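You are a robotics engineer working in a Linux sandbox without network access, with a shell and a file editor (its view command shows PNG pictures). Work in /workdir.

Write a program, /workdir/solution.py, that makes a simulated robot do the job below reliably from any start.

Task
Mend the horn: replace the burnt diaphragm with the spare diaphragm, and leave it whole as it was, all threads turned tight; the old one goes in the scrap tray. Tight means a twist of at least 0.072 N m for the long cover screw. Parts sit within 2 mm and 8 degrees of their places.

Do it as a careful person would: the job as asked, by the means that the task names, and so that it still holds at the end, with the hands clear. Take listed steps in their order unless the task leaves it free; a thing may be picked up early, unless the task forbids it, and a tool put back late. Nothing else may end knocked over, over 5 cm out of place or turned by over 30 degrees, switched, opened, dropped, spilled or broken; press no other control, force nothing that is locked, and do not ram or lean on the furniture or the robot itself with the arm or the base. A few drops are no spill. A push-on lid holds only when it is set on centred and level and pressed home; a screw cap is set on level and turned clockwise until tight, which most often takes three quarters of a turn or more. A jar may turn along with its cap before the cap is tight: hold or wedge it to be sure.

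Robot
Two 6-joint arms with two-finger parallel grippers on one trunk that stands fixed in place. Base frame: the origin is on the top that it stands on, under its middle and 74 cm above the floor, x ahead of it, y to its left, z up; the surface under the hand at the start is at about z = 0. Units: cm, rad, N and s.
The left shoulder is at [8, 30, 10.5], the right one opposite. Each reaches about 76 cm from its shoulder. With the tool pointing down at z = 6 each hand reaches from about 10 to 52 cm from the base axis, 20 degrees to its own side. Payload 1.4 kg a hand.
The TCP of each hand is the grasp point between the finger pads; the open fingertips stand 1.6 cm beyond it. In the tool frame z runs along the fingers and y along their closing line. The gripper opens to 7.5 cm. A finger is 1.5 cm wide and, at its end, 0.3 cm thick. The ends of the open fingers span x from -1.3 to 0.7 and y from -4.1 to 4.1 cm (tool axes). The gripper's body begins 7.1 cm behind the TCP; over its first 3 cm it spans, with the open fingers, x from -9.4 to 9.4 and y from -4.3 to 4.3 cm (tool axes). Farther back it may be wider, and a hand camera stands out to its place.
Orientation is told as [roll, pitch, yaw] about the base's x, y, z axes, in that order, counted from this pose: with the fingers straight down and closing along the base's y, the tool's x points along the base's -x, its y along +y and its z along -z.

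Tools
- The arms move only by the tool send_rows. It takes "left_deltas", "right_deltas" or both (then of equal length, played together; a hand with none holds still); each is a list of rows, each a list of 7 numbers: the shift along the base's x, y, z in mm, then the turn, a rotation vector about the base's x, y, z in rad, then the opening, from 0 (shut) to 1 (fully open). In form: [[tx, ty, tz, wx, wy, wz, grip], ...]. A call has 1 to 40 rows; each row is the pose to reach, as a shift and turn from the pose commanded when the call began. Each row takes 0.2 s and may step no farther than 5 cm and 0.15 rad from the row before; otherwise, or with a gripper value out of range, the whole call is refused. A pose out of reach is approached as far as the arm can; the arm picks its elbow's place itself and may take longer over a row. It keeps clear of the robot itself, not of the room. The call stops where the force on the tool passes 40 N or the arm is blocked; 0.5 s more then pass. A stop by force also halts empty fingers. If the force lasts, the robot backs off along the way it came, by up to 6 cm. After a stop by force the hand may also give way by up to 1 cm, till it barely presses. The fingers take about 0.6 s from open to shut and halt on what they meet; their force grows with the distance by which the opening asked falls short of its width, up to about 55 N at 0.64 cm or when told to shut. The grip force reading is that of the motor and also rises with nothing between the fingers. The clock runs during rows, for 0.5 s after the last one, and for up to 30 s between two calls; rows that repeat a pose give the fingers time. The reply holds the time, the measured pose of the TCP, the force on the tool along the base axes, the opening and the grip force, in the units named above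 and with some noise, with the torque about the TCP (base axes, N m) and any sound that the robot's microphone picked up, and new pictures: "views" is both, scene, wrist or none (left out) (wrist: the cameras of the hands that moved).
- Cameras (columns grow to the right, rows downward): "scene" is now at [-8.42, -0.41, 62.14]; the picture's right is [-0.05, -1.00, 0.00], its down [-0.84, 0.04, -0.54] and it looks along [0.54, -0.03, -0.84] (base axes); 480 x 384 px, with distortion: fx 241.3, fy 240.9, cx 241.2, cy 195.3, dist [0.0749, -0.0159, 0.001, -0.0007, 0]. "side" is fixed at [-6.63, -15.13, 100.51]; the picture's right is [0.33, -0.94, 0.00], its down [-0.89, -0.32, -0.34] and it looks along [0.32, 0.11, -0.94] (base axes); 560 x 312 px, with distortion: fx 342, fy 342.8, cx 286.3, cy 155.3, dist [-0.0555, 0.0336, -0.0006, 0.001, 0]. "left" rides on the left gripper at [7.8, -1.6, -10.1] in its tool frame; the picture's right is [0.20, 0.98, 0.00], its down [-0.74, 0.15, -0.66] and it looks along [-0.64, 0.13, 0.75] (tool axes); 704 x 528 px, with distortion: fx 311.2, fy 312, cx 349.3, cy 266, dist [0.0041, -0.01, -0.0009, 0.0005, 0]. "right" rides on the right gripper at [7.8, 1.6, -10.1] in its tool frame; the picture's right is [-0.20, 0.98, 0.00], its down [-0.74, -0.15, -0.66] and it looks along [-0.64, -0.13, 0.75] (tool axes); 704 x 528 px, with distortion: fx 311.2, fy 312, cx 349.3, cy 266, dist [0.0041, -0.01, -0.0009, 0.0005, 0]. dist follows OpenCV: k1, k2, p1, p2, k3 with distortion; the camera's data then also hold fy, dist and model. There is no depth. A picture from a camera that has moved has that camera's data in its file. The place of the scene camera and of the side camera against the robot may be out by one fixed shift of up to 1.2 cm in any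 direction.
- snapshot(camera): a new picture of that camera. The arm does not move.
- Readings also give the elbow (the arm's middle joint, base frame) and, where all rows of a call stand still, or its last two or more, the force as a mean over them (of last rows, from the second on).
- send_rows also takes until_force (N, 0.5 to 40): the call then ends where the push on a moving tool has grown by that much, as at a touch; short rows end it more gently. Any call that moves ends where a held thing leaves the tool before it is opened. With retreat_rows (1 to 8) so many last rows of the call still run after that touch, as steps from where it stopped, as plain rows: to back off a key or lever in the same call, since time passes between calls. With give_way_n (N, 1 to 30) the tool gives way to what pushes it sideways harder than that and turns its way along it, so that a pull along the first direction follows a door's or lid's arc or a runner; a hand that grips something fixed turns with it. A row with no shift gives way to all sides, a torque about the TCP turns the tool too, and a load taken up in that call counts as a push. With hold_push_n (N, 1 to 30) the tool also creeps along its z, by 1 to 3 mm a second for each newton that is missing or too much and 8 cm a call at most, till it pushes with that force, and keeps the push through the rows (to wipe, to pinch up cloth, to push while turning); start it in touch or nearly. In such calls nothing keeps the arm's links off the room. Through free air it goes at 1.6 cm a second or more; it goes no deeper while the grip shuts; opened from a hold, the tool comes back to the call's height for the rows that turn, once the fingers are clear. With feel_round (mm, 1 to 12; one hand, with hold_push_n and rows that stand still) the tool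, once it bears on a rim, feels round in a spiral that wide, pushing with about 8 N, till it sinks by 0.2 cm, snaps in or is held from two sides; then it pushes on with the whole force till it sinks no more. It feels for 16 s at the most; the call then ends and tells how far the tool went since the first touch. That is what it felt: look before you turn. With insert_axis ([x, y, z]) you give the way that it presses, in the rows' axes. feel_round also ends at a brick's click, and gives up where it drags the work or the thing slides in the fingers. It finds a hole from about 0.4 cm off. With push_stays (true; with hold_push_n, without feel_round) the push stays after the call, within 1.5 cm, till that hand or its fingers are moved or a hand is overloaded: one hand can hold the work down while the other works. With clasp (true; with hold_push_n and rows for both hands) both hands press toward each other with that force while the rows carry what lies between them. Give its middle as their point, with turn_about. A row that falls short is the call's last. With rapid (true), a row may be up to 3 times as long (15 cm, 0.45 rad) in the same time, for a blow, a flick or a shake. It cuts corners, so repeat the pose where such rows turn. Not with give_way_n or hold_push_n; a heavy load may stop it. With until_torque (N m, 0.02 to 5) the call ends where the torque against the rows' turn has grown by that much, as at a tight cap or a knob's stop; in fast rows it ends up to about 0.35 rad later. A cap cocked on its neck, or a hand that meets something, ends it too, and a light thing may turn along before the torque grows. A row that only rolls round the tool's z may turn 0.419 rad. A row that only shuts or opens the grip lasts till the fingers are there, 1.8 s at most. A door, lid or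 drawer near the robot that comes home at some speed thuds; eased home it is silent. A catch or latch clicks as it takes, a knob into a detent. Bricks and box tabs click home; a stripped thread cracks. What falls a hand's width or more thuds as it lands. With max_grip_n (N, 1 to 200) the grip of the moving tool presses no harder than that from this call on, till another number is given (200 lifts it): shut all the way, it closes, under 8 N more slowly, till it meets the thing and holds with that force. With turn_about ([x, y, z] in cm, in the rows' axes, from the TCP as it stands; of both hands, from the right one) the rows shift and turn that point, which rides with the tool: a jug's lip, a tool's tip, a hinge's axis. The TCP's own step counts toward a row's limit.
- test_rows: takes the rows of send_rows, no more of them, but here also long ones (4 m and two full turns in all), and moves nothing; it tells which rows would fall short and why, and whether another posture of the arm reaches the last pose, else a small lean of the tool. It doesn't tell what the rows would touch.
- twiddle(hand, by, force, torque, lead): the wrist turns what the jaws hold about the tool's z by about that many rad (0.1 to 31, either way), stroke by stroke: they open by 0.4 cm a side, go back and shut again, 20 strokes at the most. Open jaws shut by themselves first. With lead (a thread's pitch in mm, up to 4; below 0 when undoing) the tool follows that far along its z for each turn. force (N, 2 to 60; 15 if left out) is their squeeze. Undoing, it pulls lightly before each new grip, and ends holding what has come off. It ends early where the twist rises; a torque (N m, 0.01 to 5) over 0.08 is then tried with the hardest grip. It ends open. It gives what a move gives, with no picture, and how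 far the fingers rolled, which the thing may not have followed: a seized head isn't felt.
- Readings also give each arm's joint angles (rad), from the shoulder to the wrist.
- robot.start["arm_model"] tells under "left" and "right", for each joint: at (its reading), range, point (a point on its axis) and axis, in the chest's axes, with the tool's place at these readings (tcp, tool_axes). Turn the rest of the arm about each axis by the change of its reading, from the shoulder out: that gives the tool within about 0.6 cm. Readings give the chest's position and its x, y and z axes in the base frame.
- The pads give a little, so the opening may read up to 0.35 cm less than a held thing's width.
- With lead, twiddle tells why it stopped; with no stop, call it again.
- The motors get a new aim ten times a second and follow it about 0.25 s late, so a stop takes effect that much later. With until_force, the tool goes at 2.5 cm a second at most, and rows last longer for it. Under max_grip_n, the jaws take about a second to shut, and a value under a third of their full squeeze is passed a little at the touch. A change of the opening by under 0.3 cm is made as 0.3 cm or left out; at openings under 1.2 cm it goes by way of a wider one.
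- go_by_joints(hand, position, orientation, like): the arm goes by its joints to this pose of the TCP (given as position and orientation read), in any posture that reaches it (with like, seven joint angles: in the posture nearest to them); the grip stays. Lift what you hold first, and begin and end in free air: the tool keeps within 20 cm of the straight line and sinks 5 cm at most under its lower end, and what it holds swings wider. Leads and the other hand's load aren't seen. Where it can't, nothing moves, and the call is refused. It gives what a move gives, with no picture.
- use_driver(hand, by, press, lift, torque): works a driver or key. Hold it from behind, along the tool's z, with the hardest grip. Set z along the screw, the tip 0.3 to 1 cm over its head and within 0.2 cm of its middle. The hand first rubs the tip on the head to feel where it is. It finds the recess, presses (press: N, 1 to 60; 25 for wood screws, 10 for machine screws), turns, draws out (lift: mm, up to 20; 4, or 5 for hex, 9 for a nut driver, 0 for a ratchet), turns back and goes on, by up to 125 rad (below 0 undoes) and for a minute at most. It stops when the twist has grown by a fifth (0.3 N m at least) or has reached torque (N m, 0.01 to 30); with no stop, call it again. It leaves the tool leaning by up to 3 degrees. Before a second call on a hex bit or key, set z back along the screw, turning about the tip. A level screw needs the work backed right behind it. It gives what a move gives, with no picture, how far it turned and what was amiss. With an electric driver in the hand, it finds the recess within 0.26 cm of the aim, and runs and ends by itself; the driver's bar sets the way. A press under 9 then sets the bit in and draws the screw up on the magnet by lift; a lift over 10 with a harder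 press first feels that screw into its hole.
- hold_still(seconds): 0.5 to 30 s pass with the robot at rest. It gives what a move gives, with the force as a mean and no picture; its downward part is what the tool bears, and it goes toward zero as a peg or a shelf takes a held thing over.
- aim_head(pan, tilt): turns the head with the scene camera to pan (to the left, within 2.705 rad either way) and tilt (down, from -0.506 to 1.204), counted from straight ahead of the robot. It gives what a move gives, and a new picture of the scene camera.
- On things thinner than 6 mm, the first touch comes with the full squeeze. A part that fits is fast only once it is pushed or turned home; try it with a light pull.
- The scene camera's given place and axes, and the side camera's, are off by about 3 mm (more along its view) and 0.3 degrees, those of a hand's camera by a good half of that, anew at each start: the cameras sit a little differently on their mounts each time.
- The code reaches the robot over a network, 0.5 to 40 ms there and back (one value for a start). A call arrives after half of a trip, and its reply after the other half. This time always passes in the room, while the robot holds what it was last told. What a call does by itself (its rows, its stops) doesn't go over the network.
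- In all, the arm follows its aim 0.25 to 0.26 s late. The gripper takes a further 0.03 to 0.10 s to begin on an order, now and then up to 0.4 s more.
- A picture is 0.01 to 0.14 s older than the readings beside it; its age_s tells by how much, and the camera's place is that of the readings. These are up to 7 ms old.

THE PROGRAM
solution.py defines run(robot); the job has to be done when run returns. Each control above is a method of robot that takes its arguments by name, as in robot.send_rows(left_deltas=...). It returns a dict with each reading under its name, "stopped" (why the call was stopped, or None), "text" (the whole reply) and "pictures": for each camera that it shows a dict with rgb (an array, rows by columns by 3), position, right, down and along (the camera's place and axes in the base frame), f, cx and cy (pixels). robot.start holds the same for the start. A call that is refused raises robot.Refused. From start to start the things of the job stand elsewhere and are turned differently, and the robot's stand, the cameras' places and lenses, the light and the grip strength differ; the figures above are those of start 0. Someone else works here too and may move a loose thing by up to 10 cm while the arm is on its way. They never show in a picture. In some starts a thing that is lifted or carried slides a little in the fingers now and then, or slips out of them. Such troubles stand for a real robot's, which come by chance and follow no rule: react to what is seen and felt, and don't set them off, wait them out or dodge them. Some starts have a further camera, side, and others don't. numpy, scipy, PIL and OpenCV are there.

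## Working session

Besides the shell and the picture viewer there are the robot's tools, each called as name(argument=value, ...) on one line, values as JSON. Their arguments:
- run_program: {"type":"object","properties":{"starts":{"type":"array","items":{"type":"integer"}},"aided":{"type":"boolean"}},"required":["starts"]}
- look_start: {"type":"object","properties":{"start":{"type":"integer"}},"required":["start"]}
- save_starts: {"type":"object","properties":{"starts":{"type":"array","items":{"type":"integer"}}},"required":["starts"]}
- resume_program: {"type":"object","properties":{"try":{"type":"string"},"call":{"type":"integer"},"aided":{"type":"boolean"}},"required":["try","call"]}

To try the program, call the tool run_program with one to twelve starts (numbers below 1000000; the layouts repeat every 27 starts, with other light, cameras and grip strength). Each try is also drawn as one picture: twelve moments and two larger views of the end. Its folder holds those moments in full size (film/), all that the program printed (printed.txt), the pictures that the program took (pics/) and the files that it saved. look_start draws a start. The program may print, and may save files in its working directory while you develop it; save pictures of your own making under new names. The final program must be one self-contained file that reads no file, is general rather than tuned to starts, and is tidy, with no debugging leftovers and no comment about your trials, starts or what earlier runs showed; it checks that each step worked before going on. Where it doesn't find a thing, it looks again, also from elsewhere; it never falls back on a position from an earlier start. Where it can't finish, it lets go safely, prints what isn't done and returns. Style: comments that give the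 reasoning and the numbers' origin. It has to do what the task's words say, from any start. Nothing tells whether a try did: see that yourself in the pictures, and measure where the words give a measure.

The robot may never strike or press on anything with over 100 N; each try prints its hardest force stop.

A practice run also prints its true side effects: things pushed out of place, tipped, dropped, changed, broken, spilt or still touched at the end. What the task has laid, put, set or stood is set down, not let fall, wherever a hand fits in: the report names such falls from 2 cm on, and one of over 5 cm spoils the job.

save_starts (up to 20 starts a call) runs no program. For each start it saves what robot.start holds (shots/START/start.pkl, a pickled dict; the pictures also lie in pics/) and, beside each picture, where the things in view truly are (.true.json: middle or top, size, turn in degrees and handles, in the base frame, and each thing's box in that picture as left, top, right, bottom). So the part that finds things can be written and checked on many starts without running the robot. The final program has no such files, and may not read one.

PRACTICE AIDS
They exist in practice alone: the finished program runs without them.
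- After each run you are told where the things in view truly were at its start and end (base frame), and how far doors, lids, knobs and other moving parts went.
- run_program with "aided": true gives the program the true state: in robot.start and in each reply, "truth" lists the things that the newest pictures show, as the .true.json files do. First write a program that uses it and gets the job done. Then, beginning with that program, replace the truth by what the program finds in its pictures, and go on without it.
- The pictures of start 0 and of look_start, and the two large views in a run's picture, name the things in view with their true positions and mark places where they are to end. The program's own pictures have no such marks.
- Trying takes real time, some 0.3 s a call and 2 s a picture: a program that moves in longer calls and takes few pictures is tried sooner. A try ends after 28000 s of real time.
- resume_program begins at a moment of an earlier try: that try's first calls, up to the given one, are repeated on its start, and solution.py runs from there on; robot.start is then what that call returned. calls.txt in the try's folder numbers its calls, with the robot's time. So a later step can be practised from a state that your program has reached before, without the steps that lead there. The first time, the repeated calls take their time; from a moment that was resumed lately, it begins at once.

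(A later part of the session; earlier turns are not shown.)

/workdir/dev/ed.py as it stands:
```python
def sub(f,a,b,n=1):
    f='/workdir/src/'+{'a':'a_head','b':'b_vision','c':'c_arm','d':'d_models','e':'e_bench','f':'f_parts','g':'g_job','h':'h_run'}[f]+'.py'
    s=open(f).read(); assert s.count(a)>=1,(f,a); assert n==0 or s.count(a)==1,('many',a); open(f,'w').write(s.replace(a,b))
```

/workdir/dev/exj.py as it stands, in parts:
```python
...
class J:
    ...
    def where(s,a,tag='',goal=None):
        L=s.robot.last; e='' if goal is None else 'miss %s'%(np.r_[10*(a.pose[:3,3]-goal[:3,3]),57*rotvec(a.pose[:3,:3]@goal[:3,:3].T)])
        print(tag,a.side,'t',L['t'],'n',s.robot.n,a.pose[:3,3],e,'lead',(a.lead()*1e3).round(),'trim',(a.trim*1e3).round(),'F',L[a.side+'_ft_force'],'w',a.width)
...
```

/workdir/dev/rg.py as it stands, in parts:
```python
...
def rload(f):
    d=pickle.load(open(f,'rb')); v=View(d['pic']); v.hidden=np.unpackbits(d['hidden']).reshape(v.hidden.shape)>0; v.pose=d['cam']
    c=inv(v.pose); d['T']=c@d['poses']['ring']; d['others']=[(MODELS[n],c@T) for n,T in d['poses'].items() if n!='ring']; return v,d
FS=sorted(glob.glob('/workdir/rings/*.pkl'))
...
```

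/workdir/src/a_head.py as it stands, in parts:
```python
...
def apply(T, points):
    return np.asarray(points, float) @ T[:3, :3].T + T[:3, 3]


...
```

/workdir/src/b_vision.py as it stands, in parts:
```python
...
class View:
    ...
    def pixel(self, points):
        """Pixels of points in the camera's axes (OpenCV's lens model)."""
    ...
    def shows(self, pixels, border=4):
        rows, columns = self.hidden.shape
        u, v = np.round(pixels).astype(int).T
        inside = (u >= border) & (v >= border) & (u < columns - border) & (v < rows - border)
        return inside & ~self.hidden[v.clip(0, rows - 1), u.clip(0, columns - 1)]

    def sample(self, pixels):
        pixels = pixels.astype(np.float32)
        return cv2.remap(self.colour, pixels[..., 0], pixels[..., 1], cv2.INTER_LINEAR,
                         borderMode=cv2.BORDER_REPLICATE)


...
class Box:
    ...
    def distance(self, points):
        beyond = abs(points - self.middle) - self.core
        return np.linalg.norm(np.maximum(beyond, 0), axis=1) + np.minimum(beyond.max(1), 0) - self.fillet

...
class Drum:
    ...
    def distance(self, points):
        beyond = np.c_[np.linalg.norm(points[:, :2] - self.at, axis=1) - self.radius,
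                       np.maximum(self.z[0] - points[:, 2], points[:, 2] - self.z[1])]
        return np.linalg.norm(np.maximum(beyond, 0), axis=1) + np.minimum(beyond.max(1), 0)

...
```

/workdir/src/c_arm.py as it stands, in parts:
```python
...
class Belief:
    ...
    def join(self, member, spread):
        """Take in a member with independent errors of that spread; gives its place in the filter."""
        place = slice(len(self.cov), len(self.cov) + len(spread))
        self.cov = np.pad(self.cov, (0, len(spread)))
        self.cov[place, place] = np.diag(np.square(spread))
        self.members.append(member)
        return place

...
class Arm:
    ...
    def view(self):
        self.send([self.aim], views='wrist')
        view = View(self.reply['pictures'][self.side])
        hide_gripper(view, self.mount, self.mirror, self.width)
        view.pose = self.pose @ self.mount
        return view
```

```bash
cd /workdir && cat src/g_job.py src/h_run.py; ls dev; cat dev/build.py; cat dev/mk.sh
```

```text
# ---------------------------------------------------------------- the driver and the job

# The hand holds the driver upright by its body, leaning by 45 degrees so as to reach high enough.
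HOLD = hand_pose([.7, 0, 16.4], 0, np.pi / 4)
WEIGHT = 3.1                # of the driver, from the wrist's force reading
TIGHT, LOOSE = 10.7, 11.1   # the height of a screw's head in either state
RECESS = .3                 # how far the tip sinks into a head


class Job(Fitter):
    """The steps of the repair. The right hand works the driver while the left hand's camera watches."""

    def upright_at(self, tip, yaw):
        """The right hand's pose that has the driver upright with its tip there."""
        return upright(tip, yaw) @ inv(self.driver.local)

    def holster_yaw(self, height):
        """The driver's turn with its tip at that height in the block: up high the hand can't turn far."""
        bearing = self.right.bearing(self.hole())
        swing = wrap(yaw_of(self.block.pose @ self.stood) - bearing)
        return bearing + np.interp(height, (1, 7), (swing, np.clip(swing, -.35, .35)))

    def hole(self):
        return apply(self.block.pose, STAND)

    def take_driver(self):
        arm, driver = self.right, self.driver
        for _ in range(3):
            self.inspect(self.block, arm)
            self.travel(arm, driver.pose @ shift(x=-9) @ HOLD)
            for back in (4, 0, None):
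                if driver not in self.see(arm, self.block, driver):
                    break
                if back is not None:
                    arm.go(driver.pose @ shift(x=-back) @ HOLD)
            else:
                arm.settle(driver.pose @ HOLD, (.15, .15, .15), .02)
                arm.grip(0, max_grip_n=200)
                if abs(arm.width - 4.16) < .3:
                    break
                arm.grip(7.5)
            arm.go(driver.pose @ shift(x=-9) @ HOLD)
        else:
            raise GiveUp('the driver could not be gripped')
        self.stood = driver.local
        self.take(arm, driver)
        self.see(arm, driver, self.block)
        place = driver.pose[:2, 3]
        arm.forces['weight'] = (apply(driver.local, 15.5 * UP), WEIGHT * UP)
        for height in (2, 4, 6.3, 9.5):
            arm.go(self.upright_at([*place, height], self.holster_yaw(height)), pace=1)
            if height == 6.3:
                self.mouth = arm.q, driver.local, self.block.pose
        self.see(arm, driver)

    def over_screw(self, k, height, offset=(0, 0)):
        tip = apply(self.horn.pose, [*BOLTS[k] + offset, height])
        return self.upright_at(tip, self.right.bearing(tip))

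    def tip_from(self, k):
        """Where the driver's tip is: sideways from screw k, and over the table."""
        return apply(inv(self.horn.pose), self.driver.pose[:3, 3]) - [*BOLTS[k], 0]

    def watchpoints(self, k):
        """Two readings of the left arm, the nearer first, that show screw k from well apart."""
        middle, points = apply(self.horn.pose, [*BOLTS[k] / 2, 0]), []
        for swings in ((.35, .2, 0), (-.7, -.55, -.4)):
            for back, swing in itertools.product((14, 17), swings):
                q = self.left.reach(upright(middle, self.left.bearing(middle) + swing) @ hand_pose([-back, 0, 17], 0, np.pi / 4))
                if q is not None and self.room(self.left, [q])[0] > 3:
                    points.append(q)
                    break
        return sorted(points, key=lambda q: abs(q - self.left.q).max())

    def watch(self):
        """Refine the horn's and the driver's poses by the left hand's camera; False if either is missed."""
        view = self.picture(self.left)
        return self.fit(view, self.left, self.horn) and self.fit(view, self.left, self.driver)

    def press(self, anchor, *forces):
        """Bear down with each force in turn, by aims that lead the readings anchor by the joints' give."""
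        arm, aims = self.right, []
        for force in forces:
            arm.forces['press'] = (self.driver.local[:3, 3], -force * UP)
            aims.append(anchor + arm.trim + arm.strain(anchor))
        arm.send(aims)
        # The friction takes a varying part of the force, and so the give varies.
        arm.loosen(.0015)

    def aim_driver(self, k, height, offset):
        """Bring the tip to that height over screw k; False if the horn or the driver isn't seen."""
        arm = self.right
        self.travel(arm, self.over_screw(k, 12.8))
        self.driver.loosen([.1, .02, .1, .003, .015, .003], arm.pose @ shift(*PINCH))
        self.see(arm, self.driver)
        for number, q in enumerate(self.watchpoints(k)):
            self.travel(self.left, q)
            if not self.watch():
                return False
            if number == 0:
                arm.go(self.over_screw(k, height + .2, offset), pace=.8)
        for _ in range(3):
            arm.settle(self.over_screw(k, height, offset), (.05, .05, .25), .025, self.driver.local[:3, 3])
            if not self.watch():
                return False
            if np.linalg.norm(self.tip_from(k)[:2] - offset) < .08:
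                break
        return True

    def on_screw(self, k, low, high):
        """Whether the tip is seen in the recess of screw k with its head between those heights."""
        return self.watch() and np.linalg.norm(self.tip_from(k)[:2]) < .25 and low < self.tip_from(k)[2] + RECESS < high

    def run_motor(self, anchor, forces):
        """Bear down till the clutch clicks; True if it did, None if the tip slipped off."""
        start = self.driver.pose[:3, 3]
        for force in forces:
            self.press(anchor, force, force)
            if 'click' in self.right.reply['text']:
                return True
            if np.linalg.norm((self.driver.pose[:3, 3] - start) * [1, 1, .5]) > .8:
                return None
        return False

    def run_driver(self, k, top, tighten):
        """Sink the tip into screw k, whose head is no higher than top, and run the motor; True if it has done."""
        arm, tip = self.right, self.driver.local[:3, 3]
        arm.dip(TIGHT - RECESS - .05 - self.tip_from(k)[2], tip)
        anchor, done = arm.q, False
        self.press(anchor, 2, 4, 4)
        # Till the bit has turned into the cross, it may stand nearly as high as the head.
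        if self.on_screw(k, TIGHT - .25, top + RECESS - .05):
            # The motor starts at about 8 N and needs some 4 s for the screw's 4 mm of thread. Going in,
            # the screw draws away from the tip, and the harder push also keeps the horn from turning along.
            clicked = self.run_motor(anchor, (7, 10, 13, *([17] * 12 if tighten else [15] * 5)))
            if clicked:
                # The clutch lets go at about 0.2 N m. That twist stays in the wrist and would jam the tip.
                anchor = anchor + 1.6 * (arm.q - anchor) * [0, 0, 0, 0, 1, 1]
            self.press(anchor, 13, 10, 7, 5, 5)
            head = TIGHT if tighten else LOOSE
            done = clicked is tighten and self.on_screw(k, head - .2, head + .2)
        self.press(anchor, 3, 0, 0)
        for _ in range(3):
            if arm.dip(12.3 - self.tip_from(k)[2], tip) < .7:
                break
            self.press(arm.q, -1, -2, 0, 0)
        return done

    def drive(self, k, tighten):
        """Run screw k in till it is tight, or out till it is free."""
        top = LOOSE if tighten else TIGHT
        for offset in ((0, 0), (0, 0), (.12, 0), (-.06, .1), (-.06, -.1), (0, 0)):
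            if not self.aim_driver(k, LOOSE + .35, offset):
                self.park_driver()
                self.inspect(self.horn, self.left)
            elif self.run_driver(k, top, tighten):
                return
            else:
                top = LOOSE
        raise GiveUp(f'screw {k + 1} could not be turned')

    def drive_all(self, tighten):
        self.inspect(self.horn, self.left)
        self.travel(self.left, self.watchpoints(0)[0])
        for k in (2, 0, 1):
            self.drive(k, tighten)
        self.park_driver()

    def park_driver(self):
        self.travel(self.right, self.upright_at([25, -33, 14], -.15))

    def drives_in(self):
        """Whether the way bar's green end is pushed in, which leaves the red end standing out."""
        view = self.picture(self.right)
        label, shares = labels(view), []
        for colour, side in (('green', 1), ('red', -1)):
            end = [[-.4, side * y, BAR + z] for y in (2.35, 2.55, 2.75) for z in (-.25, 0, .25)]
            u, v = view.pixel(apply(inv(view.pose) @ self.driver.pose, end)).round().astype(int).T
            shares.append(np.mean(label[v.clip(0, len(label) - 1), u] == list(MATERIALS).index(colour)))
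        return shares[1] > shares[0]

    def reverse_driver(self):
        """Push the way bar's green end in with the shut fingers of the left hand."""
        left, driver = self.left, self.driver

        def poke(y):
            return driver.pose @ hand_pose([0, y, BAR - .1], -np.pi / 2, 1.3) @ shift(z=-1.9)

        # Here, above everything on the table, the bar points at the left arm and both arms have room.
        self.stand_back(left)
        self.travel(self.right, self.upright_at([26, -14, 15], .45))
        for _ in range(4):
            self.see(self.right, driver)
            if self.drives_in():
                break
            self.travel(left, poke(12))
            left.grip(7.5)
            self.see(left, driver)
            left.grip(0, max_grip_n=20)
            left.go(poke(5))
            self.see(left, driver)
            left.settle(poke(4), (.15, .15, .15), .04, 1.9 * UP)
            # The soft arms give by about 2 cm before the bar snaps over.
            away = poke(12)
            for pose in [poke(y) for y in np.arange(3.2, -.5, -.6)]:
                left.go(pose, pace=.5)
                if 'click' in left.reply['text']:
                    break
            left.go(away)
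            left.trim[:] = 0
        else:
            raise GiveUp('the driver could not be set to drive in')
        left.grip(7.5)
        self.park_driver()

    def return_driver(self):
        """Stand the driver in its hole again, feeling for the hole with the tip."""
        arm, driver = self.right, self.driver
        self.inspect(self.block, arm)
        self.see(arm, driver)
        # Going back to the readings at which the tip left the hole cancels the arm's errors.
        q, local, block = self.mouth
        moved = np.linalg.norm(self.hole() - apply(block, STAND)) > 1
        place = (self.hole() if moved else apply(arm.truly(q)[0], local[:3, 3]))[:2]
        self.travel(arm, self.upright_at([*place, 9.5], self.holster_yaw(9.5)))
        # The hole takes a tip that is 3 mm off, so tries 4 mm apart leave no gaps.
        offsets = [(0, 0)] + [(r * np.cos(a), r * np.sin(a)) for r, n in ((.4, 6), (.8, 12))
                              for a in np.linspace(0, 2 * np.pi, n, endpoint=False)]
        for offset in offsets:
            tip = driver.local[:3, 3]
            arm.settle(arm.above(self.upright_at([*place + offset, 6.8], self.holster_yaw(7)), .9, tip), (.1, .1, .25), .025, tip)
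            arm.dip(5.6 - driver.pose[2, 3], tip)
            if driver.pose[2, 3] < 6.2:
                break
            arm.dip(7.8 - driver.pose[2, 3], tip)
        else:
            raise GiveUp('the hole in the tool block was not found')
        place = driver.pose[:2, 3]
        for height in (4, 2.3, 1):
            arm.go(self.upright_at([*place, height], self.holster_yaw(height)), pace=.8)
        arm.dip(STAND[2] - .15 - driver.pose[2, 3], tip)
        if driver.pose[2, 3] > 2:
            raise GiveUp('the driver does not go down into its hole')
        away = driver.pose @ shift(x=-9) @ HOLD
        driver.hand_to(self.block)
        arm.let_go(7.5)
        arm.go(away)

    def open_horn(self):
        for part in (self.ring, self.burnt):
            part.put(shift(z=PARTS[part.name].seat), [.1, .1, .02, .003, .003, .03], self.horn)
        try:
            self.persist(self.cover, self.park_part)
        except HeldDown:
            self.drive_all(False)
            self.persist(self.cover, self.park_part)

    def close_horn(self):
        # Only in its place do the screws drop into their threads, so a cover that they hold needs no second try.
        with contextlib.suppress(HeldDown):
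            self.persist(self.cover, self.install)

    def put_down(self, arm):
        """Lay what a hand holds on a free spot of the table; the driver is laid on its side."""
        thing = arm.held
        rest = frame(rot([0, 1.5, 0]), 2.5 * UP) @ shift(z=-16) if thing is self.driver else np.eye(4)
        for spot, turn in itertools.product(self.spots(self.ring), (0, .8, -.8, 1.5, -1.5)):
            place = upright(spot, arm.bearing(spot) - heading_of(inv(thing.local)) + turn) @ rest
            q = arm.reach(shift(z=3) @ place @ inv(thing.local))
            if q is not None and self.room(arm, [q])[0] > 2:
                self.travel(arm, q)
                arm.dip(-3.3)
                break
        thing.hand_to(None)
        arm.let_go(7.5)
        arm.dip(5)

    def free_hand(self, arm):
        if arm.held is self.driver:
            with contextlib.suppress(GiveUp):
                self.return_driver()
        if arm.held:
            self.put_down(arm)

    def clear_hands(self):
        for arm in self.arms:
            self.travel(arm, arm.folded(0))

    def steps(self):
        return [
            ('find the things', self.survey),
            ('lay the spare diaphragm ready', lambda: self.persist(self.spare, self.make_ready)),
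            ('take the driver', self.take_driver),
            ('undo the cover screws', lambda: self.drive_all(False)),
            ('take off the cover', self.open_horn),
            ('take out the ring', lambda: self.persist(self.ring, self.park_part)),
            ('lay the burnt diaphragm in the scrap tray', lambda: self.persist(self.burnt, self.scrap)),
            ('put in the spare diaphragm', lambda: self.persist(self.spare, self.install)),
            ('put in the ring', lambda: self.persist(self.ring, self.install)),
            ('put on the cover', self.close_horn),
            ('set the driver to drive in', self.reverse_driver),
            ('tighten the cover screws', lambda: self.drive_all(True)),
            ('put the driver back', self.return_driver),
            ('take the hands away', self.clear_hands)]


def run(robot):
    job = Job(robot)
    steps = job.steps()
    for number, (_, step) in enumerate(steps):
        try:
            step()
        except (GiveUp, robot.Refused) as trouble:
            print(f'Stopped: {trouble}. Not done:', '; '.join(name for name, _ in steps[number:]))
            break
    else:
        return
    for arm in job.arms:
        with contextlib.suppress(GiveUp, robot.Refused):
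            job.free_hand(arm)
            job.travel(arm, arm.folded(0))
__pycache__
base.py
build.py
cal0.pkl
cam.py
dry.py
dryall.sh
e1.py
e2.py
e3.py
e4.py
ed.py
ex.py
exj.py
exp_cov.py
exp_ring.py
fing.py
finger0.pkl
fit.py
harness.py
kin.py
lg.sh
lib.py
mk.sh
mont.py
o1.txt
o2.txt
raw.py
rg.py
rg2.py
rg3.py
rg_ref.pkl
sd.py
sh.py
steps.py
t1.py
t10.py
t11.py
t12.py
t13.py
t14.py
t15.py
t16.py
t17.py
t18.py
t19.py
t2.py
t20.py
t21.py
t22.py
t23.py
t24.py
t25.py
t3.py
t30.py
t31.py
t32.py
t33.py
t34.py
t35.py
t36.py
t37.py
t4.py
t40.py
t41.py
t5.py
t6.py
t7.py
t8.py
t9.py
ts.py
tt.py
import glob,sys
def text(parts='abcdefgh'):
    return ''.join(open(f).read() for f in sorted(glob.glob('/workdir/src/[%s]_*.py'%parts)))
if __name__=='__main__':
    open('/workdir/solution.py','w').write(text())
# usage: mk.sh [args of main]
cat > /workdir/solution.py <<EE
import sys; sys.path.insert(0,'/workdir/dev')
import harness
def run(robot):
    harness.main(robot,$1)
EE
```

```bash
cd /workdir/dev && cat ed.py && cat rg2.py && cat rg.py && cat exp_ring.py && ls -la ../rings && cat harness.py
```

```text
def sub(f,a,b,n=1):
    f='/workdir/src/'+{'a':'a_head','b':'b_vision','c':'c_arm','d':'d_models','e':'e_bench','f':'f_parts','g':'g_job','h':'h_run'}[f]+'.py'
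    s=open(f).read(); assert s.count(a)>=1,(f,a); assert n==0 or s.count(a)==1,('many',a); open(f,'w').write(s.replace(a,b))
from rg import *
import lib
def lead(v,d,dx): return inv(v.pose)@shift(*dx)@d['poses']['ring']
D=np.diag((FLAT+[1.2,1.2,.2,.005,.005,.1])**2)
def refs(FS):
    R={}
    if os.path.exists('rg_ref.pkl'): R=pickle.load(open('rg_ref.pkl','rb'))
    for f in FS:
        if f in R: continue
        v,d=rload(f)
        F=max((lib.Fit(v,RING,d['T'],D,d['others'],start=lead(v,d,(x,y))) for x in np.arange(-1,1.01,.25) for y in np.arange(-1,1.01,.25)),key=lambda F:F.share)
        R[f]=F.pose
    pickle.dump(R,open('rg_ref.pkl','wb')); return R
def ev(FS,n=8,show=True):
    R=refs(FS); rng=np.random.default_rng(0); ims=[]; out=[]
    for f in FS:
        v,d=rload(f); ok=[];sh=[];bad=[0]
        if d['T'][2,3]>50: continue
        for k in range(n):
            F=lib.Fit(v,RING,lead(v,d,rng.normal(0,.9,2)),D,d['others']); e=np.linalg.norm(v.pixel(F.pose[None,:3,3])-v.pixel(R[f][None,:3,3]))*R[f][2,3]/311
            ok.append(e<.1); (sh if e<.1 else bad).append(F.share)
        fp=[F.share for F in (lib.Fit(v,RING,lead(v,d,r*np.array([np.cos(a),np.sin(a)])),D,d['others']) for r in (8,14) for a in range(6)) if F.count>=18]
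        out.append('%s ok %d sh %.2f bad %.2f fp %.2f'%(f[-11:-4],sum(ok),np.mean(sh or [0]),max(bad),max(fp or [0])))
        ims.append(draw(v,lib.Fit(v,RING,d['T'],D,d['others'],start=R[f]),3))
    for k in range(0,len(out),3): print(' | '.join(out[k:k+3]))
    sheet(ims[:16],'/workdir/v/a.png',4,400)
if __name__=='__main__': ev(FS)
from lib import *
def rload(f):
    d=pickle.load(open(f,'rb')); v=View(d['pic']); v.hidden=np.unpackbits(d['hidden']).reshape(v.hidden.shape)>0; v.pose=d['cam']
    c=inv(v.pose); d['T']=c@d['poses']['ring']; d['others']=[(MODELS[n],c@T) for n,T in d['poses'].items() if n!='ring']; return v,d
FS=sorted(glob.glob('/workdir/rings/*.pkl'))
if __name__=='__main__':
    ims=[];L=[]
    for f in FS[:16]:
        v,d=rload(f); u=v.pixel(apply(d['T'],[.4*UP]))[0]; r=v.focal[0]*4.6/d['T'][2,3]
        if not v.shows(u[None]): continue
        g=cv2.getRectSubPix(v.rgb[:,:,::-1].copy(),(int(2*r),int(2*r)),tuple(u)); ims.append(np.clip((g-g.mean())*2.2+128,0,255).astype(np.uint8)[::-1,::-1]); L.append(f[-11:-4]+' %.0f'%d['T'][2,3])
    sheet(ims,'/workdir/v/a.png',4,400,L)
from harness import *
def keep(job,view,tag):
    os.makedirs('/workdir/rings',exist_ok=True); p=job.robot.last['pictures']; cam=job.robot.pic['cam']
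    pickle.dump(dict(pic=p[cam],hidden=np.packbits(view.hidden),cam=view.pose,poses={t.name:t.pose for t in job.known()},truth=job.robot.last.get('truth')),open('/workdir/rings/%s_%d.pkl'%(tag,job.robot.n),'wb'))
def go(robot,state,tag):
    job=load(robot,state); a=job.left
    with contextlib.redirect_stdout(None):
        for q in itertools.islice(job.viewpoints(a,job.ring),0,14,2):
            job.travel(a,q); keep(job,job.picture(a),tag)
        for g in job.horn_grips(job.ring,job.ring.pose)[:1]:
            for h in (5,2):
                job.travel(a,a.above(job.ring.pose@g.pose,h)); keep(job,job.picture(a),tag)
        for swing in (1.,.4,-.3):
            job.travel(a,a.folded(swing*a.mirror)+[0,.14,.05,0,0,0]); keep(job,job.picture(a),tag)
        keep(job,job.overview(),tag)
total 14256
drwxr-xr-x  2 agent agent    4096 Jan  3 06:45 .
drwxr-xr-x 13 agent agent    4096 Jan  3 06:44 ..
-rw-r--r--  1 agent agent 1166401 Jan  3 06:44 s10_281.pkl
-rw-r--r--  1 agent agent 1166410 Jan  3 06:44 s10_283.pkl
-rw-r--r--  1 agent agent 1166401 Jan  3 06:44 s10_285.pkl
-rw-r--r--  1 agent agent 1166272 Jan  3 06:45 s10_287.pkl
-rw-r--r--  1 agent agent 1166272 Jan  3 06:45 s10_289.pkl
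-rw-r--r--  1 agent agent 1166405 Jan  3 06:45 s10_291.pkl
-rw-r--r--  1 agent agent 1166410 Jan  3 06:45 s10_293.pkl
-rw-r--r--  1 agent agent 1166401 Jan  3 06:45 s10_295.pkl
-rw-r--r--  1 agent agent 1166401 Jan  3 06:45 s10_297.pkl
-rw-r--r--  1 agent agent 1166411 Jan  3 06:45 s10_299.pkl
-rw-r--r--  1 agent agent 1166411 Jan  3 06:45 s10_301.pkl
-rw-r--r--  1 agent agent 1166272 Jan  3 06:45 s10_303.pkl
-rw-r--r--  1 agent agent  580676 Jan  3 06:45 s10_306.pkl
from lib import *
import functools,traceback
TN={'horn':('speaker horn',0),'cover':('blue driver cover',0),'ring':('ring',0),'burnt diaphragm':('burnt diaphragm',0),'spare diaphragm':('spare diaphragm',0),
    'driver':('electric cross screwdriver shaft',0),'tool block':('tool block',0),'scrap tray':('scrap tray',0),'pad':('pink',0),'screw block':('screw block',0),'bottle':('spirit',0)}
class Rec:
    def __init__(s,r,n=0): s.r=r; s.start=r.start; s.Refused=r.Refused; s.last=dict(r.start); s.n=n; s.pic={}
    def __getattr__(s,k):
        if k.startswith('__') or k=='r': raise AttributeError(k)
        f=getattr(s.r,k)
        def g(**kw):
            o=f(**kw); s.last={**s.last,**o}; s.n+=1
            for c,p in (o.get('pictures') or {}).items(): s.pic=dict(n=s.n,k=s.pic.get('k',-1)+1,cam=c,meta={k:v for k,v in p.items() if k!='rgb'})
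            if o.get('stopped'): print('   !! STOPPED',s.n,k,o['stopped'])
            for l in o['text'].split('\n'):
                if k!='test_rows' and l.strip() and not l.startswith(('left_','right_','left joints','right joints','chest','head','t:','picture')): print('   ##',s.n,l[:250])
            return o
        return g
def true_of(L,name):
    for t in L.get('truth') or []:
        if TN[name][0] in t['name'] and not(name=='ring' and 'ring' not in t['name'].split()): return t
def err(job,t):
    x=true_of(job.robot.last,t.name)
    if not x or not t.found: return ''
    P=t.pose
    if t.name=='driver': return 'ERR %s mm tilt %s'%(((P[:3,3]-x['pivot'])*10).round(1),((P[:2,2]-x['axis'][:2])*57).round(1))
    mid={'horn':(0,0,4.15),'cover':(.44,0,2),'ring':(0,0,.45),'tool block':(0,0,3.5),'scrap tray':(0,0,1.5),'pad':(0,0,.4),'screw block':(0,0,1.3),'bottle':(0,0,4.1)}.get(t.name,(0,0,.8))
    return 'ERR %s mm yaw %.0f tilt %s'%(((apply(P,mid)-x['centre'])*10).round(1),np.degrees(wrap(yaw_of(P)-np.radians(x['yaw']+(0 if t.name=='tool block' else 90)))),x.get('tilt'))
_Fit=Fit; LAST=[]
import lib
class SpyFit(_Fit):
    def __init__(s,view,solids,guess,doubt,others=(),start=None):
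        _Fit.__init__(s,view,solids,guess,doubt,others,start); s.args=(guess,doubt); LAST.append(s)
lib.Fit=SpyFit
DEPTH=[0]
def short(x):
    if isinstance(x,Arm): return x.side
    if isinstance(x,Thing): return x.name
    if isinstance(x,np.ndarray): return str((x[:3,3] if x.shape==(4,4) else x).round(2))
    if isinstance(x,(float,np.floating)): return '%.2f'%x
    if isinstance(x,Grip): return '%s h%.2f t%.2f'%(x.arm.side,heading_of(x.pose),np.arctan2(x.pose[:2,2]@[np.cos(heading_of(x.pose)),np.sin(heading_of(x.pose))],-x.pose[2,2]))
    if isinstance(x,list) and len(x)>4: return '[%d]'%len(x)
    if isinstance(x,(list,tuple)): return '('+','.join(short(y) for y in x)+')'
    if isinstance(x,View): return 'view'
    return str(x)[:40]
def traced(cls,name,result=False):
    f=getattr(cls,name)
    @functools.wraps(f)
    def g(s,*a,**k):
        tag=(s.side+'.' if isinstance(s,Arm) else '')+name+'('+', '.join(short(x) for x in a)+')'
        if not result: print(' '*DEPTH[0]+'>',tag,'#%d t%.0f'%(s.robot.n,s.robot.last['t']),flush=True)
        DEPTH[0]+=1; n0=s.robot.n
        try: r=f(s,*a,**k)
        finally: DEPTH[0]-=1
        if result:
            x=''
            if isinstance(s,Arm): x='at %s w %.2f F %s calls %d'%(s.pose[:3,3],s.width,s.reply[s.side+'_ft_force'],s.robot.n-n0)
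            if name=='search' and r: x='%s yaw %.0f %s'%(a[1].pose[:3,3],np.degrees(yaw_of(a[1].pose)),err(s,a[1]))
            print(' '*DEPTH[0]+'=',tag,short(r),x)
        elif r is not None and name not in('overview',): print(' '*DEPTH[0]+'<',name,short(r))
        return r
    setattr(cls,name,g)
for n in ('overview','hunt','inspect','pick','set_down','seat','recover','park_part','scrap','install','aim_driver','run_driver','drive','stand_back'):
    if n!='stand_back': traced(Job,n)
for n in ('search','waiting_place','drives_in'): traced(Job,n,True)
for n in ('settle','dip','grip'): traced(Arm,n,True)
_fit=Job.fit
def fit(job,view,arm,thing,*a,**k):
    cam=inv(arm.pose@arm.mount); poses={t.name:cam@t.pose for t in job.known()}
    if k.get('again'): print(' '*DEPTH[0]+'TURN again')
    LAST.clear(); r=_fit(job,view,arm,thing,*a,**k)
    if not LAST: return r
    F=LAST[0]; guess,doubt=F.args; wide=0; n=job.robot.pic['n']
    for j,W in enumerate(LAST[1:]):
        if W.sound() and W.count>1.2*F.count+3: F=W; wide=2 if W.prior[5,5]-doubt[5,5]>.009 else 1
    print(' '*DEPTH[0]+('.' if r else 'X')+' wM'[wide],n,arm.side[0],thing.name,'%.2f/%d'%(F.share,F.count),'step',(gap(guess,F.pose)*[10,10,10,57,57,57]).round(1),'sd',(np.sqrt(np.diag(doubt))*[10,10,10,57,57,57]).round(1),err(job,thing))
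    os.makedirs('fits',exist_ok=True); tag='fits/%03d_%s%s'%(n,thing.name.split()[0],'b' if a else '')
    cv2.imwrite(tag+'.jpg',draw(view,F,sc=2,pad=40))
    pickle.dump(dict(pic=job.robot.pic,hidden=np.packbits(view.hidden),guess=guess,doubt=doubt,poses=poses,name=thing.name,ok=r,cam=inv(cam),fit=F.pose,truth=job.robot.last.get('truth'),width=arm.width,mount=arm.mount),open(tag+'.pkl','wb'))
    LAST.clear(); return r
Job.fit=fit
_press=Job.press
def press(job,anchor,*F):
    _press(job,anchor,*F); L=job.robot.last
    print(' '*DEPTH[0]+'p',F,'tip',min((job.tip_from(k) for k in range(3)),key=lambda v:abs(v[:2]).sum()),'F',L['right_ft_force'],L['right_ft_torque'])
Job.press=press
_send=Arm.send
def send(a,aims,**o):
    q0,a0,s0=a.q.copy(),a.aim.copy(),a.slack[0]
    try: return _send(a,aims,**o)
    finally:
        with open('sends.jsonl','a') as f: f.write(json.dumps(dict(n=a.robot.n,side=a.side,q0=q0.tolist(),a0=a0.tolist(),aims=np.array(aims).tolist(),q=a.q.tolist(),slack=a.slack[0],err=a.errors.tolist(),trim=a.trim.tolist(),strain=a.strain(a.q).tolist(),t=a.reply['t'],F=a.reply[a.side+'_ft_force'],w=a.width))+'\n')
Arm.send=send
def save(job,name):
    r=job.robot; job.robot=None; keep=[a.reply for a in job.arms]
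    for a in job.arms: a.robot=None; a.reply={k:v for k,v in a.reply.items() if k!='pictures'}
    pickle.dump((job,r.n),open(name,'wb')); job.robot=r
    for a,k in zip(job.arms,keep): a.robot=r; a.reply=k
def load(robot,path):
    job,n=pickle.load(open(path,'rb')); job.robot=Rec(robot,n)
    for a in job.arms: a.robot=job.robot
    for k,v in (('failed',[]),):
        if not hasattr(job,k): setattr(job,k,v)
    for t in job.things.values(): t.solids=MODELS[t.name]
    job.left.other,job.right.other=job.right,job.left
    return job
def main(robot,*a,**k):
    out=sys.stdout
    with open('log.txt','w',buffering=1) as f, contextlib.redirect_stdout(f): job=main_(robot,*a,**k)
    L=open('log.txt').read().split('\n'); c=collections.Counter(l.strip()[:2] for l in L)
    for l in L:
        if l.startswith(('FAILED','=== DONE','[')) or 'STOPPED' in l or 'slipped' in l: print(l[:200])
    print('X',c['X '],'M',c['.M'],'pick False',sum('< pick False' in l for l in L),'seat False',sum('< seat False' in l for l in L),'run_driver',sum('> run_driver' in l for l in L),'hunt',sum('> hunt' in l for l in L))
def main_(robot,state=None,first=0,last=99):
    job=load(robot,state) if state else Job(Rec(robot)); t0=time.time()
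    steps=job.steps()
    for k,(name,step) in enumerate(steps):
        if k<first: continue
        save(job,'s%d.pkl'%k); print('=== STEP',k,name,'call',job.robot.n,'t',job.robot.last['t'],'real %.0f'%(time.time()-t0),flush=True)
        if k>last: return job
        try: step()
        except Exception as e:
            print('FAILED',name,repr(e)); print(''.join(traceback.format_tb(e.__traceback__)[-6:]) if not isinstance(e,GiveUp) else [f.name for f in traceback.extract_tb(e.__traceback__) if f.name!='g']); return job
    print('=== DONE call',job.robot.n,'t',job.robot.last['t'],'real %.0f'%(time.time()-t0))
    return job
def load_fit(path):
    d=pickle.load(open(path,'rb')); run=os.path.dirname(os.path.dirname(path)); p=d['pic']
    k=p['k'] if 'k' in p else sorted({int(os.path.basename(x)[:3]) for x in glob.glob(run+'/fits/*.pkl')}).index(p['n'])
    f=sorted((x for x in glob.glob(run+'/pics/*.png') if not os.path.basename(x).startswith('000')),key=lambda x:int(os.path.basename(x).split('_')[0]))[k]
    v=View({**p['meta'],'rgb':cv2.imread(f)[:,:,::-1]}); v.hidden=np.unpackbits(d['hidden']).reshape(v.hidden.shape)>0; v.pose=d['cam']; d['others']=[(MODELS[n],T) for n,T in d['poses'].items() if n!=d['name']]
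    return v,d
```

```bash
cd /workdir/dev && python - <<'E'
from ed import sub
sub('b',"GAIN=1.5\nREACH=(9, 7, 5, 4, 3, 2.5, 2.5)\n","")
sub('b',"picture = GAIN * (view.colour - smooth)","picture = 1.5 * (view.colour - smooth)")
sub('b',"for reach in REACH[0 if unsure > 5 else 2:]:","for reach in (9, 7, 5, 4, 3, 2.5, 2.5)[0 if unsure > 5 else 2:]:")
E
python rg.py; cp /workdir/v/a.png /workdir/v/b.png; time python rg2.py
```

```text
s10_281 ok 8 sh 0.73 bad 0.00 fp 0.39 | s10_283 ok 8 sh 0.76 bad 0.00 fp 0.34 | s10_285 ok 8 sh 0.76 bad 0.00 fp 0.38
s10_287 ok 8 sh 0.55 bad 0.00 fp 0.32 | s10_289 ok 8 sh 0.52 bad 0.00 fp 0.29 | s10_291 ok 8 sh 0.62 bad 0.00 fp 0.42
s10_293 ok 6 sh 0.60 bad 0.45 fp 0.46 | s10_295 ok 7 sh 0.53 bad 0.32 fp 0.36 | s10_297 ok 7 sh 0.64 bad 0.33 fp 0.34
s10_299 ok 8 sh 0.56 bad 0.00 fp 0.61 | s10_301 ok 7 sh 0.67 bad 0.44 fp 0.43 | s10_303 ok 8 sh 0.53 bad 0.00 fp 0.34
real	0m44.653s
user	0m43.839s
sys	0m0.863s
```

View /workdir/v/b.png

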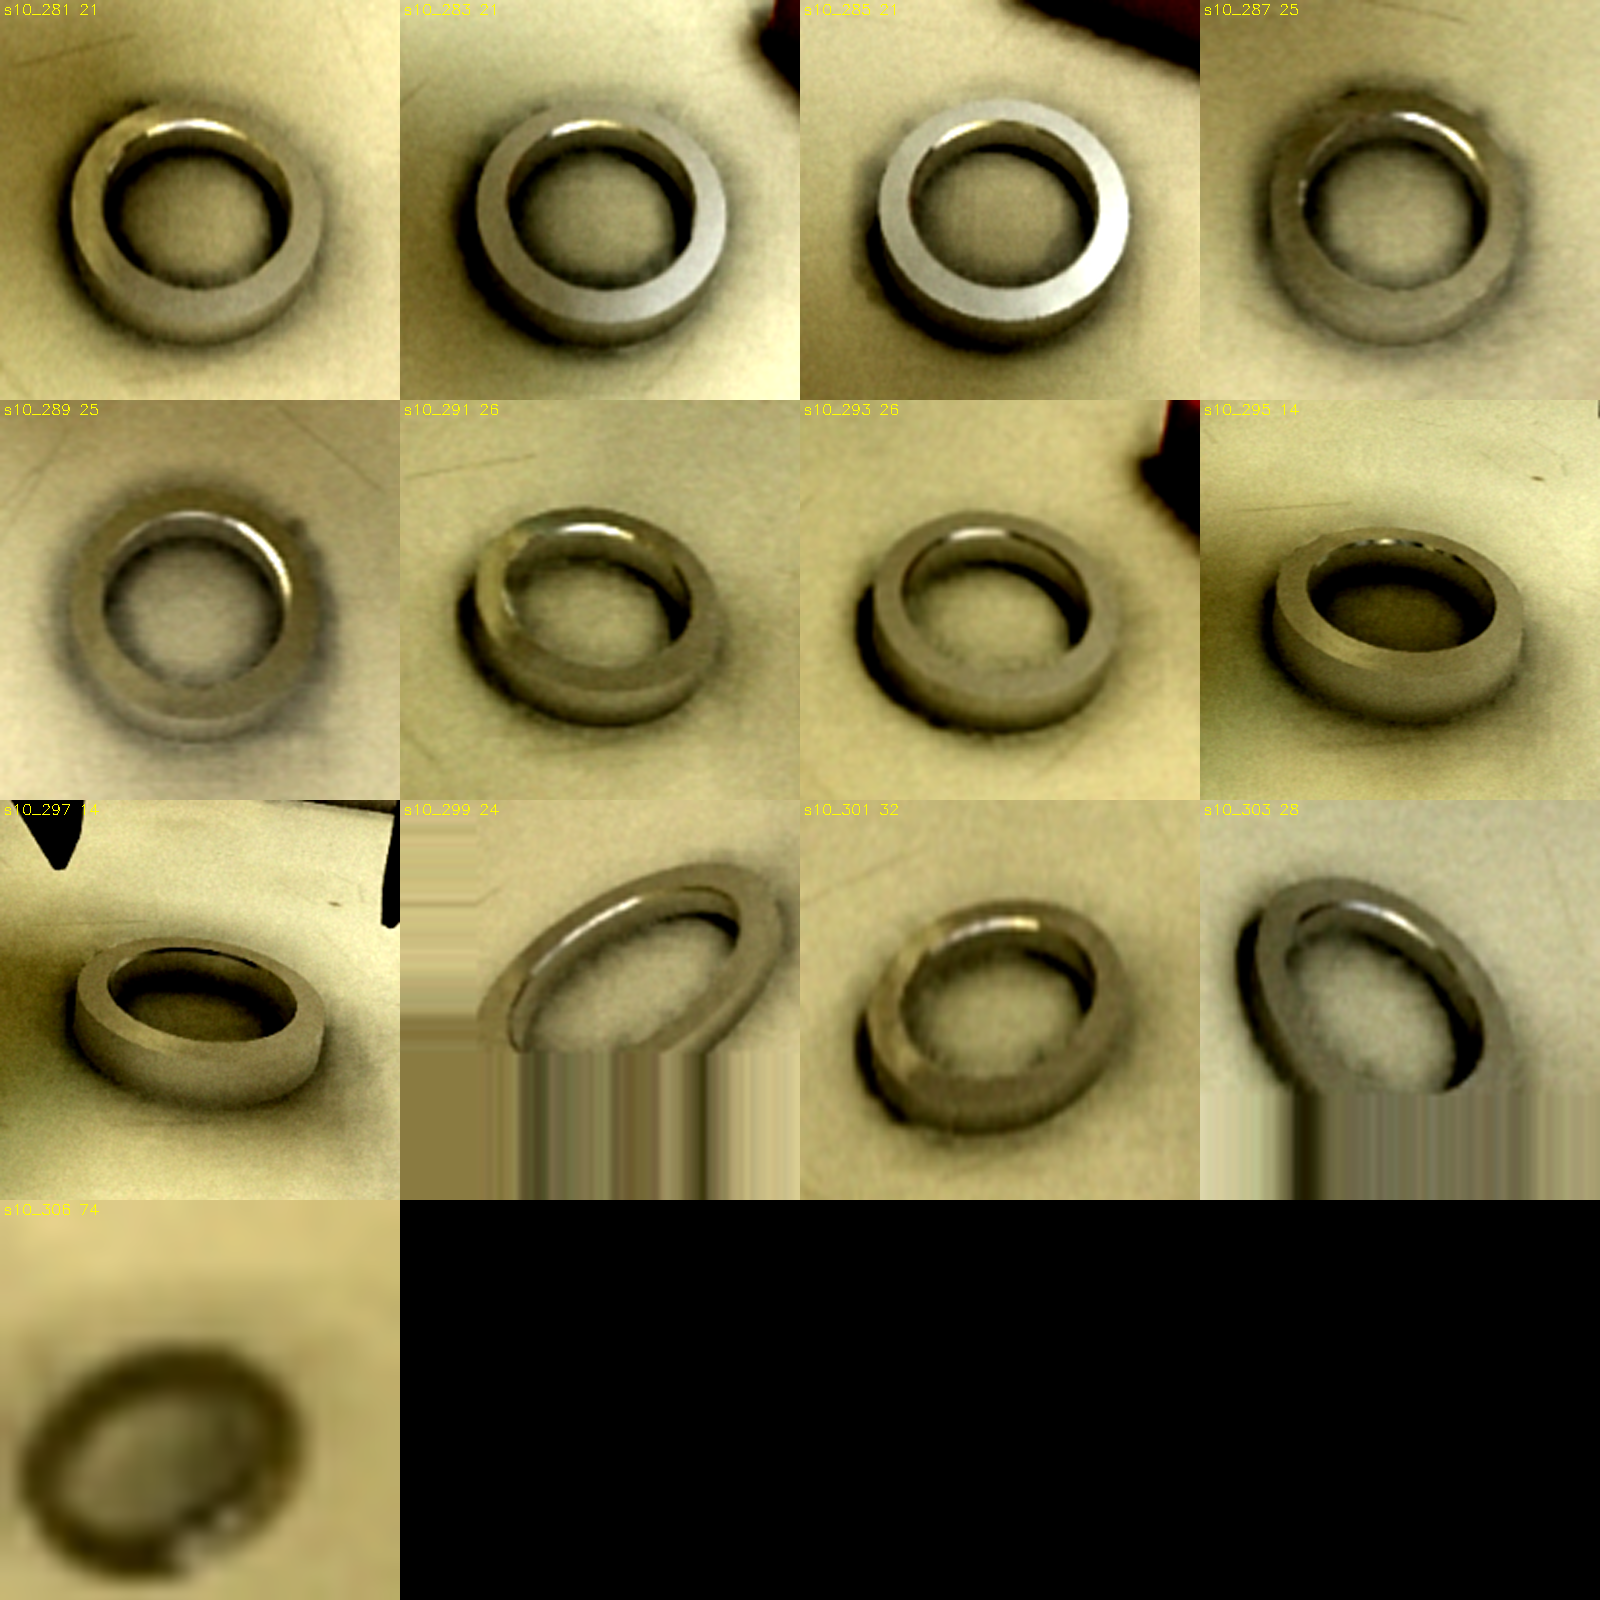

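View /workdir/v/a.png

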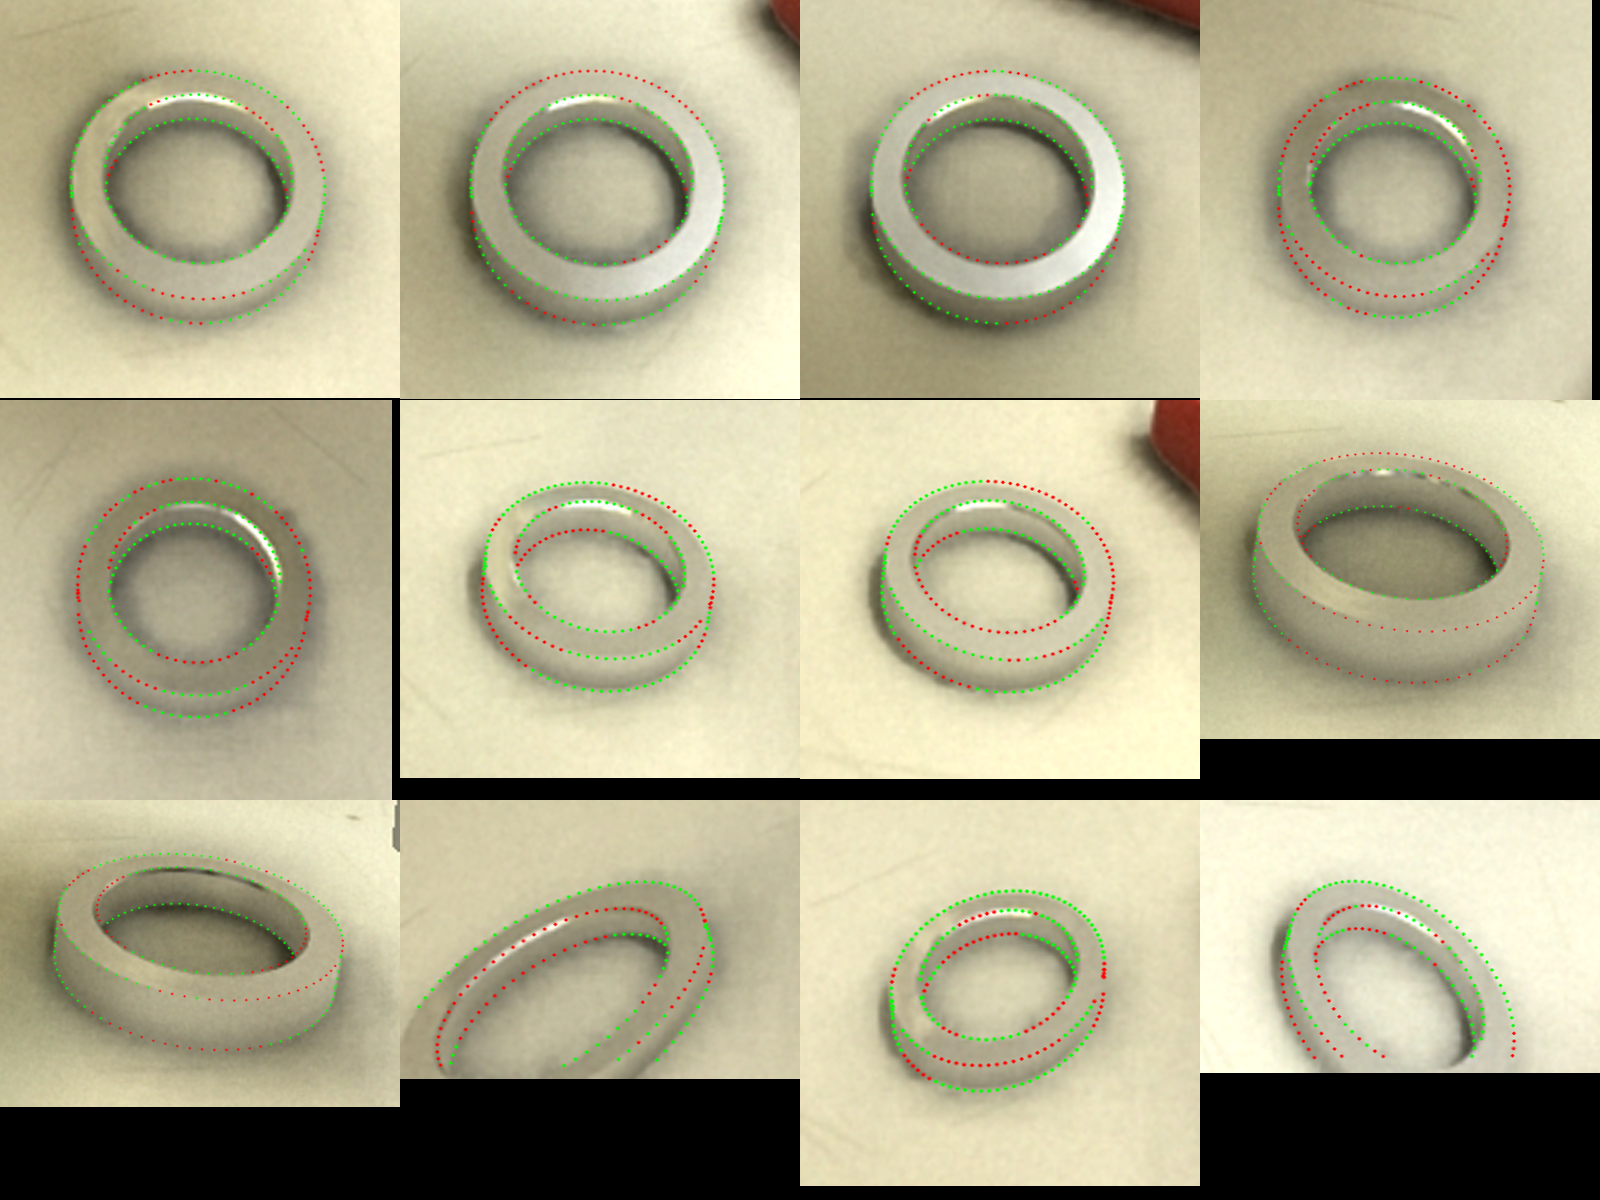

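```bash
cd /workdir/dev && cat > rg4.py <<'E'
from rg import *
def dr(view, radii, outer, qq=.4):
    step = .35
    grid = np.moveaxis(np.mgrid[0:62:step, -62:62:step, 1:2][..., 0], 0, -1)
    seen = apply(inv(view.pose), grid)
    pixels = view.pixel(seen)
    shown = view.shows(pixels.reshape(-1, 2)).reshape(grid.shape[:2]) & (seen[..., 2] > 2)
    light, _, red = np.moveaxis(view.sample(pixels), 2, 0)
    def around(values, radius, count):
        return np.array([np.roll(values, np.round(-radius / step * np.array([np.cos(a), np.sin(a)])).astype(int), (0, 1))
                         for a in np.linspace(0, 2 * np.pi, count, endpoint=False)])
    shade = np.where(shown, np.log(light + 20), np.nan)
    ring = np.min([around(shade, r, 12) for r in radii],0)
    score = np.quantile(np.nan_to_num(around(shade, outer, 12) - ring), qq, axis=0)
    s2=np.median(np.nan_to_num(around(shade, .5, 4).max(0) - ring), axis=0)
    score = np.minimum(score, 2*s2)
    score = cv2.blur(score, (3, 3))
    peaks = np.argwhere((score > .08) & (score == cv2.dilate(score, np.ones((15, 15)))))
    return [(grid[i,j],score[i,j]) for i, j in sorted(peaks, key=lambda peak: -score[tuple(peak)])]
for radii,outer in (((2.3,),3.9),((1.9,2.4,2.9),4.5),((1.8,2.3,2.8,3.3),4.7)):
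  print(radii)
  for f in FS:
    v,d=rload(f); P=d['poses']
    L=[(p,s) for p,s in dr(v,radii,outer) if all(so.distance(apply(inv(T),[p-.4*UP]))[0]>.3 for n,T in P.items() if n!='ring' for so in MODELS[n])]
    print(f[-11:-4],' '.join('%.1f:%.2f'%(np.linalg.norm((p-P['ring'][:3,3])[:2]),s) for p,s in L[:8]))
E
python rg4.py
```

```text
(2.3,)
s10_281 1.3:0.21
s10_283 1.2:0.24 21.3:0.21 28.8:0.13 54.7:0.09 53.7:0.08
s10_285 60.5:0.26 1.3:0.23 81.1:0.23 61.5:0.22 63.4:0.18 38.3:0.13 21.7:0.10 57.3:0.09
s10_287 1.0:0.22
s10_289 0.8:0.23
s10_291 1.3:0.21 21.3:0.17 25.9:0.15 29.3:0.13
s10_293 1.7:0.26 21.3:0.18 78.5:0.17 21.9:0.12 71.3:0.11 64.8:0.10 57.4:0.10 25.4:0.10
s10_295 23.3:0.19 26.0:0.11 13.2:0.10 2.0:0.09
s10_297 23.0:0.23 2.7:0.17
s10_299 63.2:0.29 22.5:0.28 67.7:0.25 57.5:0.17 52.0:0.17 61.7:0.13 69.2:0.08
s10_301 57.5:0.35 21.9:0.28 1.3:0.24 52.2:0.15 26.2:0.11 56.2:0.10 53.4:0.10 80.8:0.09
s10_303 1.0:0.09
s10_306 44.4:0.63 1.8:0.26 57.7:0.21 72.4:0.14 54.5:0.12 44.1:0.12 72.5:0.10
(1.9, 2.4, 2.9)
s10_281 1.3:0.38 26.3:0.26
s10_283 1.3:0.45 21.6:0.32 29.1:0.29 55.1:0.17 53.5:0.14
s10_285 77.2:0.46 81.4:0.46 1.3:0.44 60.6:0.40 60.8:0.38 63.1:0.30 21.3:0.23 53.4:0.21
s10_287 1.3:0.32
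s10_289 1.1:0.31
s10_291 1.7:0.34 25.4:0.32 20.9:0.29 29.8:0.27 12.1:0.09 32.2:0.08
s10_293 1.7:0.38 21.3:0.37 78.2:0.29 21.6:0.28 57.4:0.25 26.5:0.23 33.8:0.22 52.8:0.15
s10_295 24.2:0.51 26.3:0.39 2.0:0.27 13.0:0.21 29.4:0.09
s10_297 23.4:0.39 25.0:0.38 2.7:0.37 12.8:0.17
s10_299 22.6:0.48 58.3:0.48 62.7:0.46 66.9:0.34 51.6:0.29 27.2:0.19 53.4:0.18 62.6:0.17
s10_301 57.5:0.66 21.9:0.48 1.3:0.33 52.1:0.28 56.6:0.25 26.2:0.19 59.1:0.19 28.8:0.16
s10_303 1.8:0.12 31.1:0.11 27.7:0.09
s10_306 44.8:0.74 57.5:0.47 1.6:0.31 54.9:0.26 44.0:0.20 72.4:0.18 41.8:0.17 36.2:0.17
(1.8, 2.3, 2.8, 3.3)
s10_281 1.3:0.40 27.1:0.29
s10_283 1.3:0.46 21.6:0.45 27.3:0.38 55.1:0.21 53.5:0.16
s10_285 81.7:0.65 60.8:0.63 77.2:0.61 1.5:0.45 60.9:0.44 64.8:0.33 21.7:0.30 53.4:0.22
s10_287 1.1:0.34 22.9:0.08
s10_289 1.0:0.33
s10_291 25.5:0.48 20.9:0.37 1.6:0.34 29.5:0.33 11.3:0.15 44.8:0.11 32.2:0.10 27.8:0.08
s10_293 33.4:0.48 21.3:0.46 22.1:0.45 1.7:0.37 78.2:0.37 26.5:0.35 57.7:0.32 52.5:0.21
s10_295 24.2:0.68 26.8:0.60 2.0:0.30 12.8:0.24 28.9:0.10 17.0:0.09
s10_297 22.6:0.54 25.0:0.48 2.7:0.41 13.3:0.19
s10_299 22.6:0.59 57.2:0.55 63.3:0.54 66.5:0.47 57.5:0.37 51.6:0.34 27.3:0.30 68.6:0.26
s10_301 56.8:0.68 21.9:0.56 56.2:0.41 52.5:0.36 0.9:0.34 25.7:0.23 62.9:0.23 46.2:0.23
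s10_303 31.3:0.16 27.7:0.14 1.3:0.13
s10_306 44.8:0.78 57.5:0.45 1.6:0.32 54.2:0.30 43.8:0.25 43.8:0.24 36.5:0.21 41.6:0.20
```

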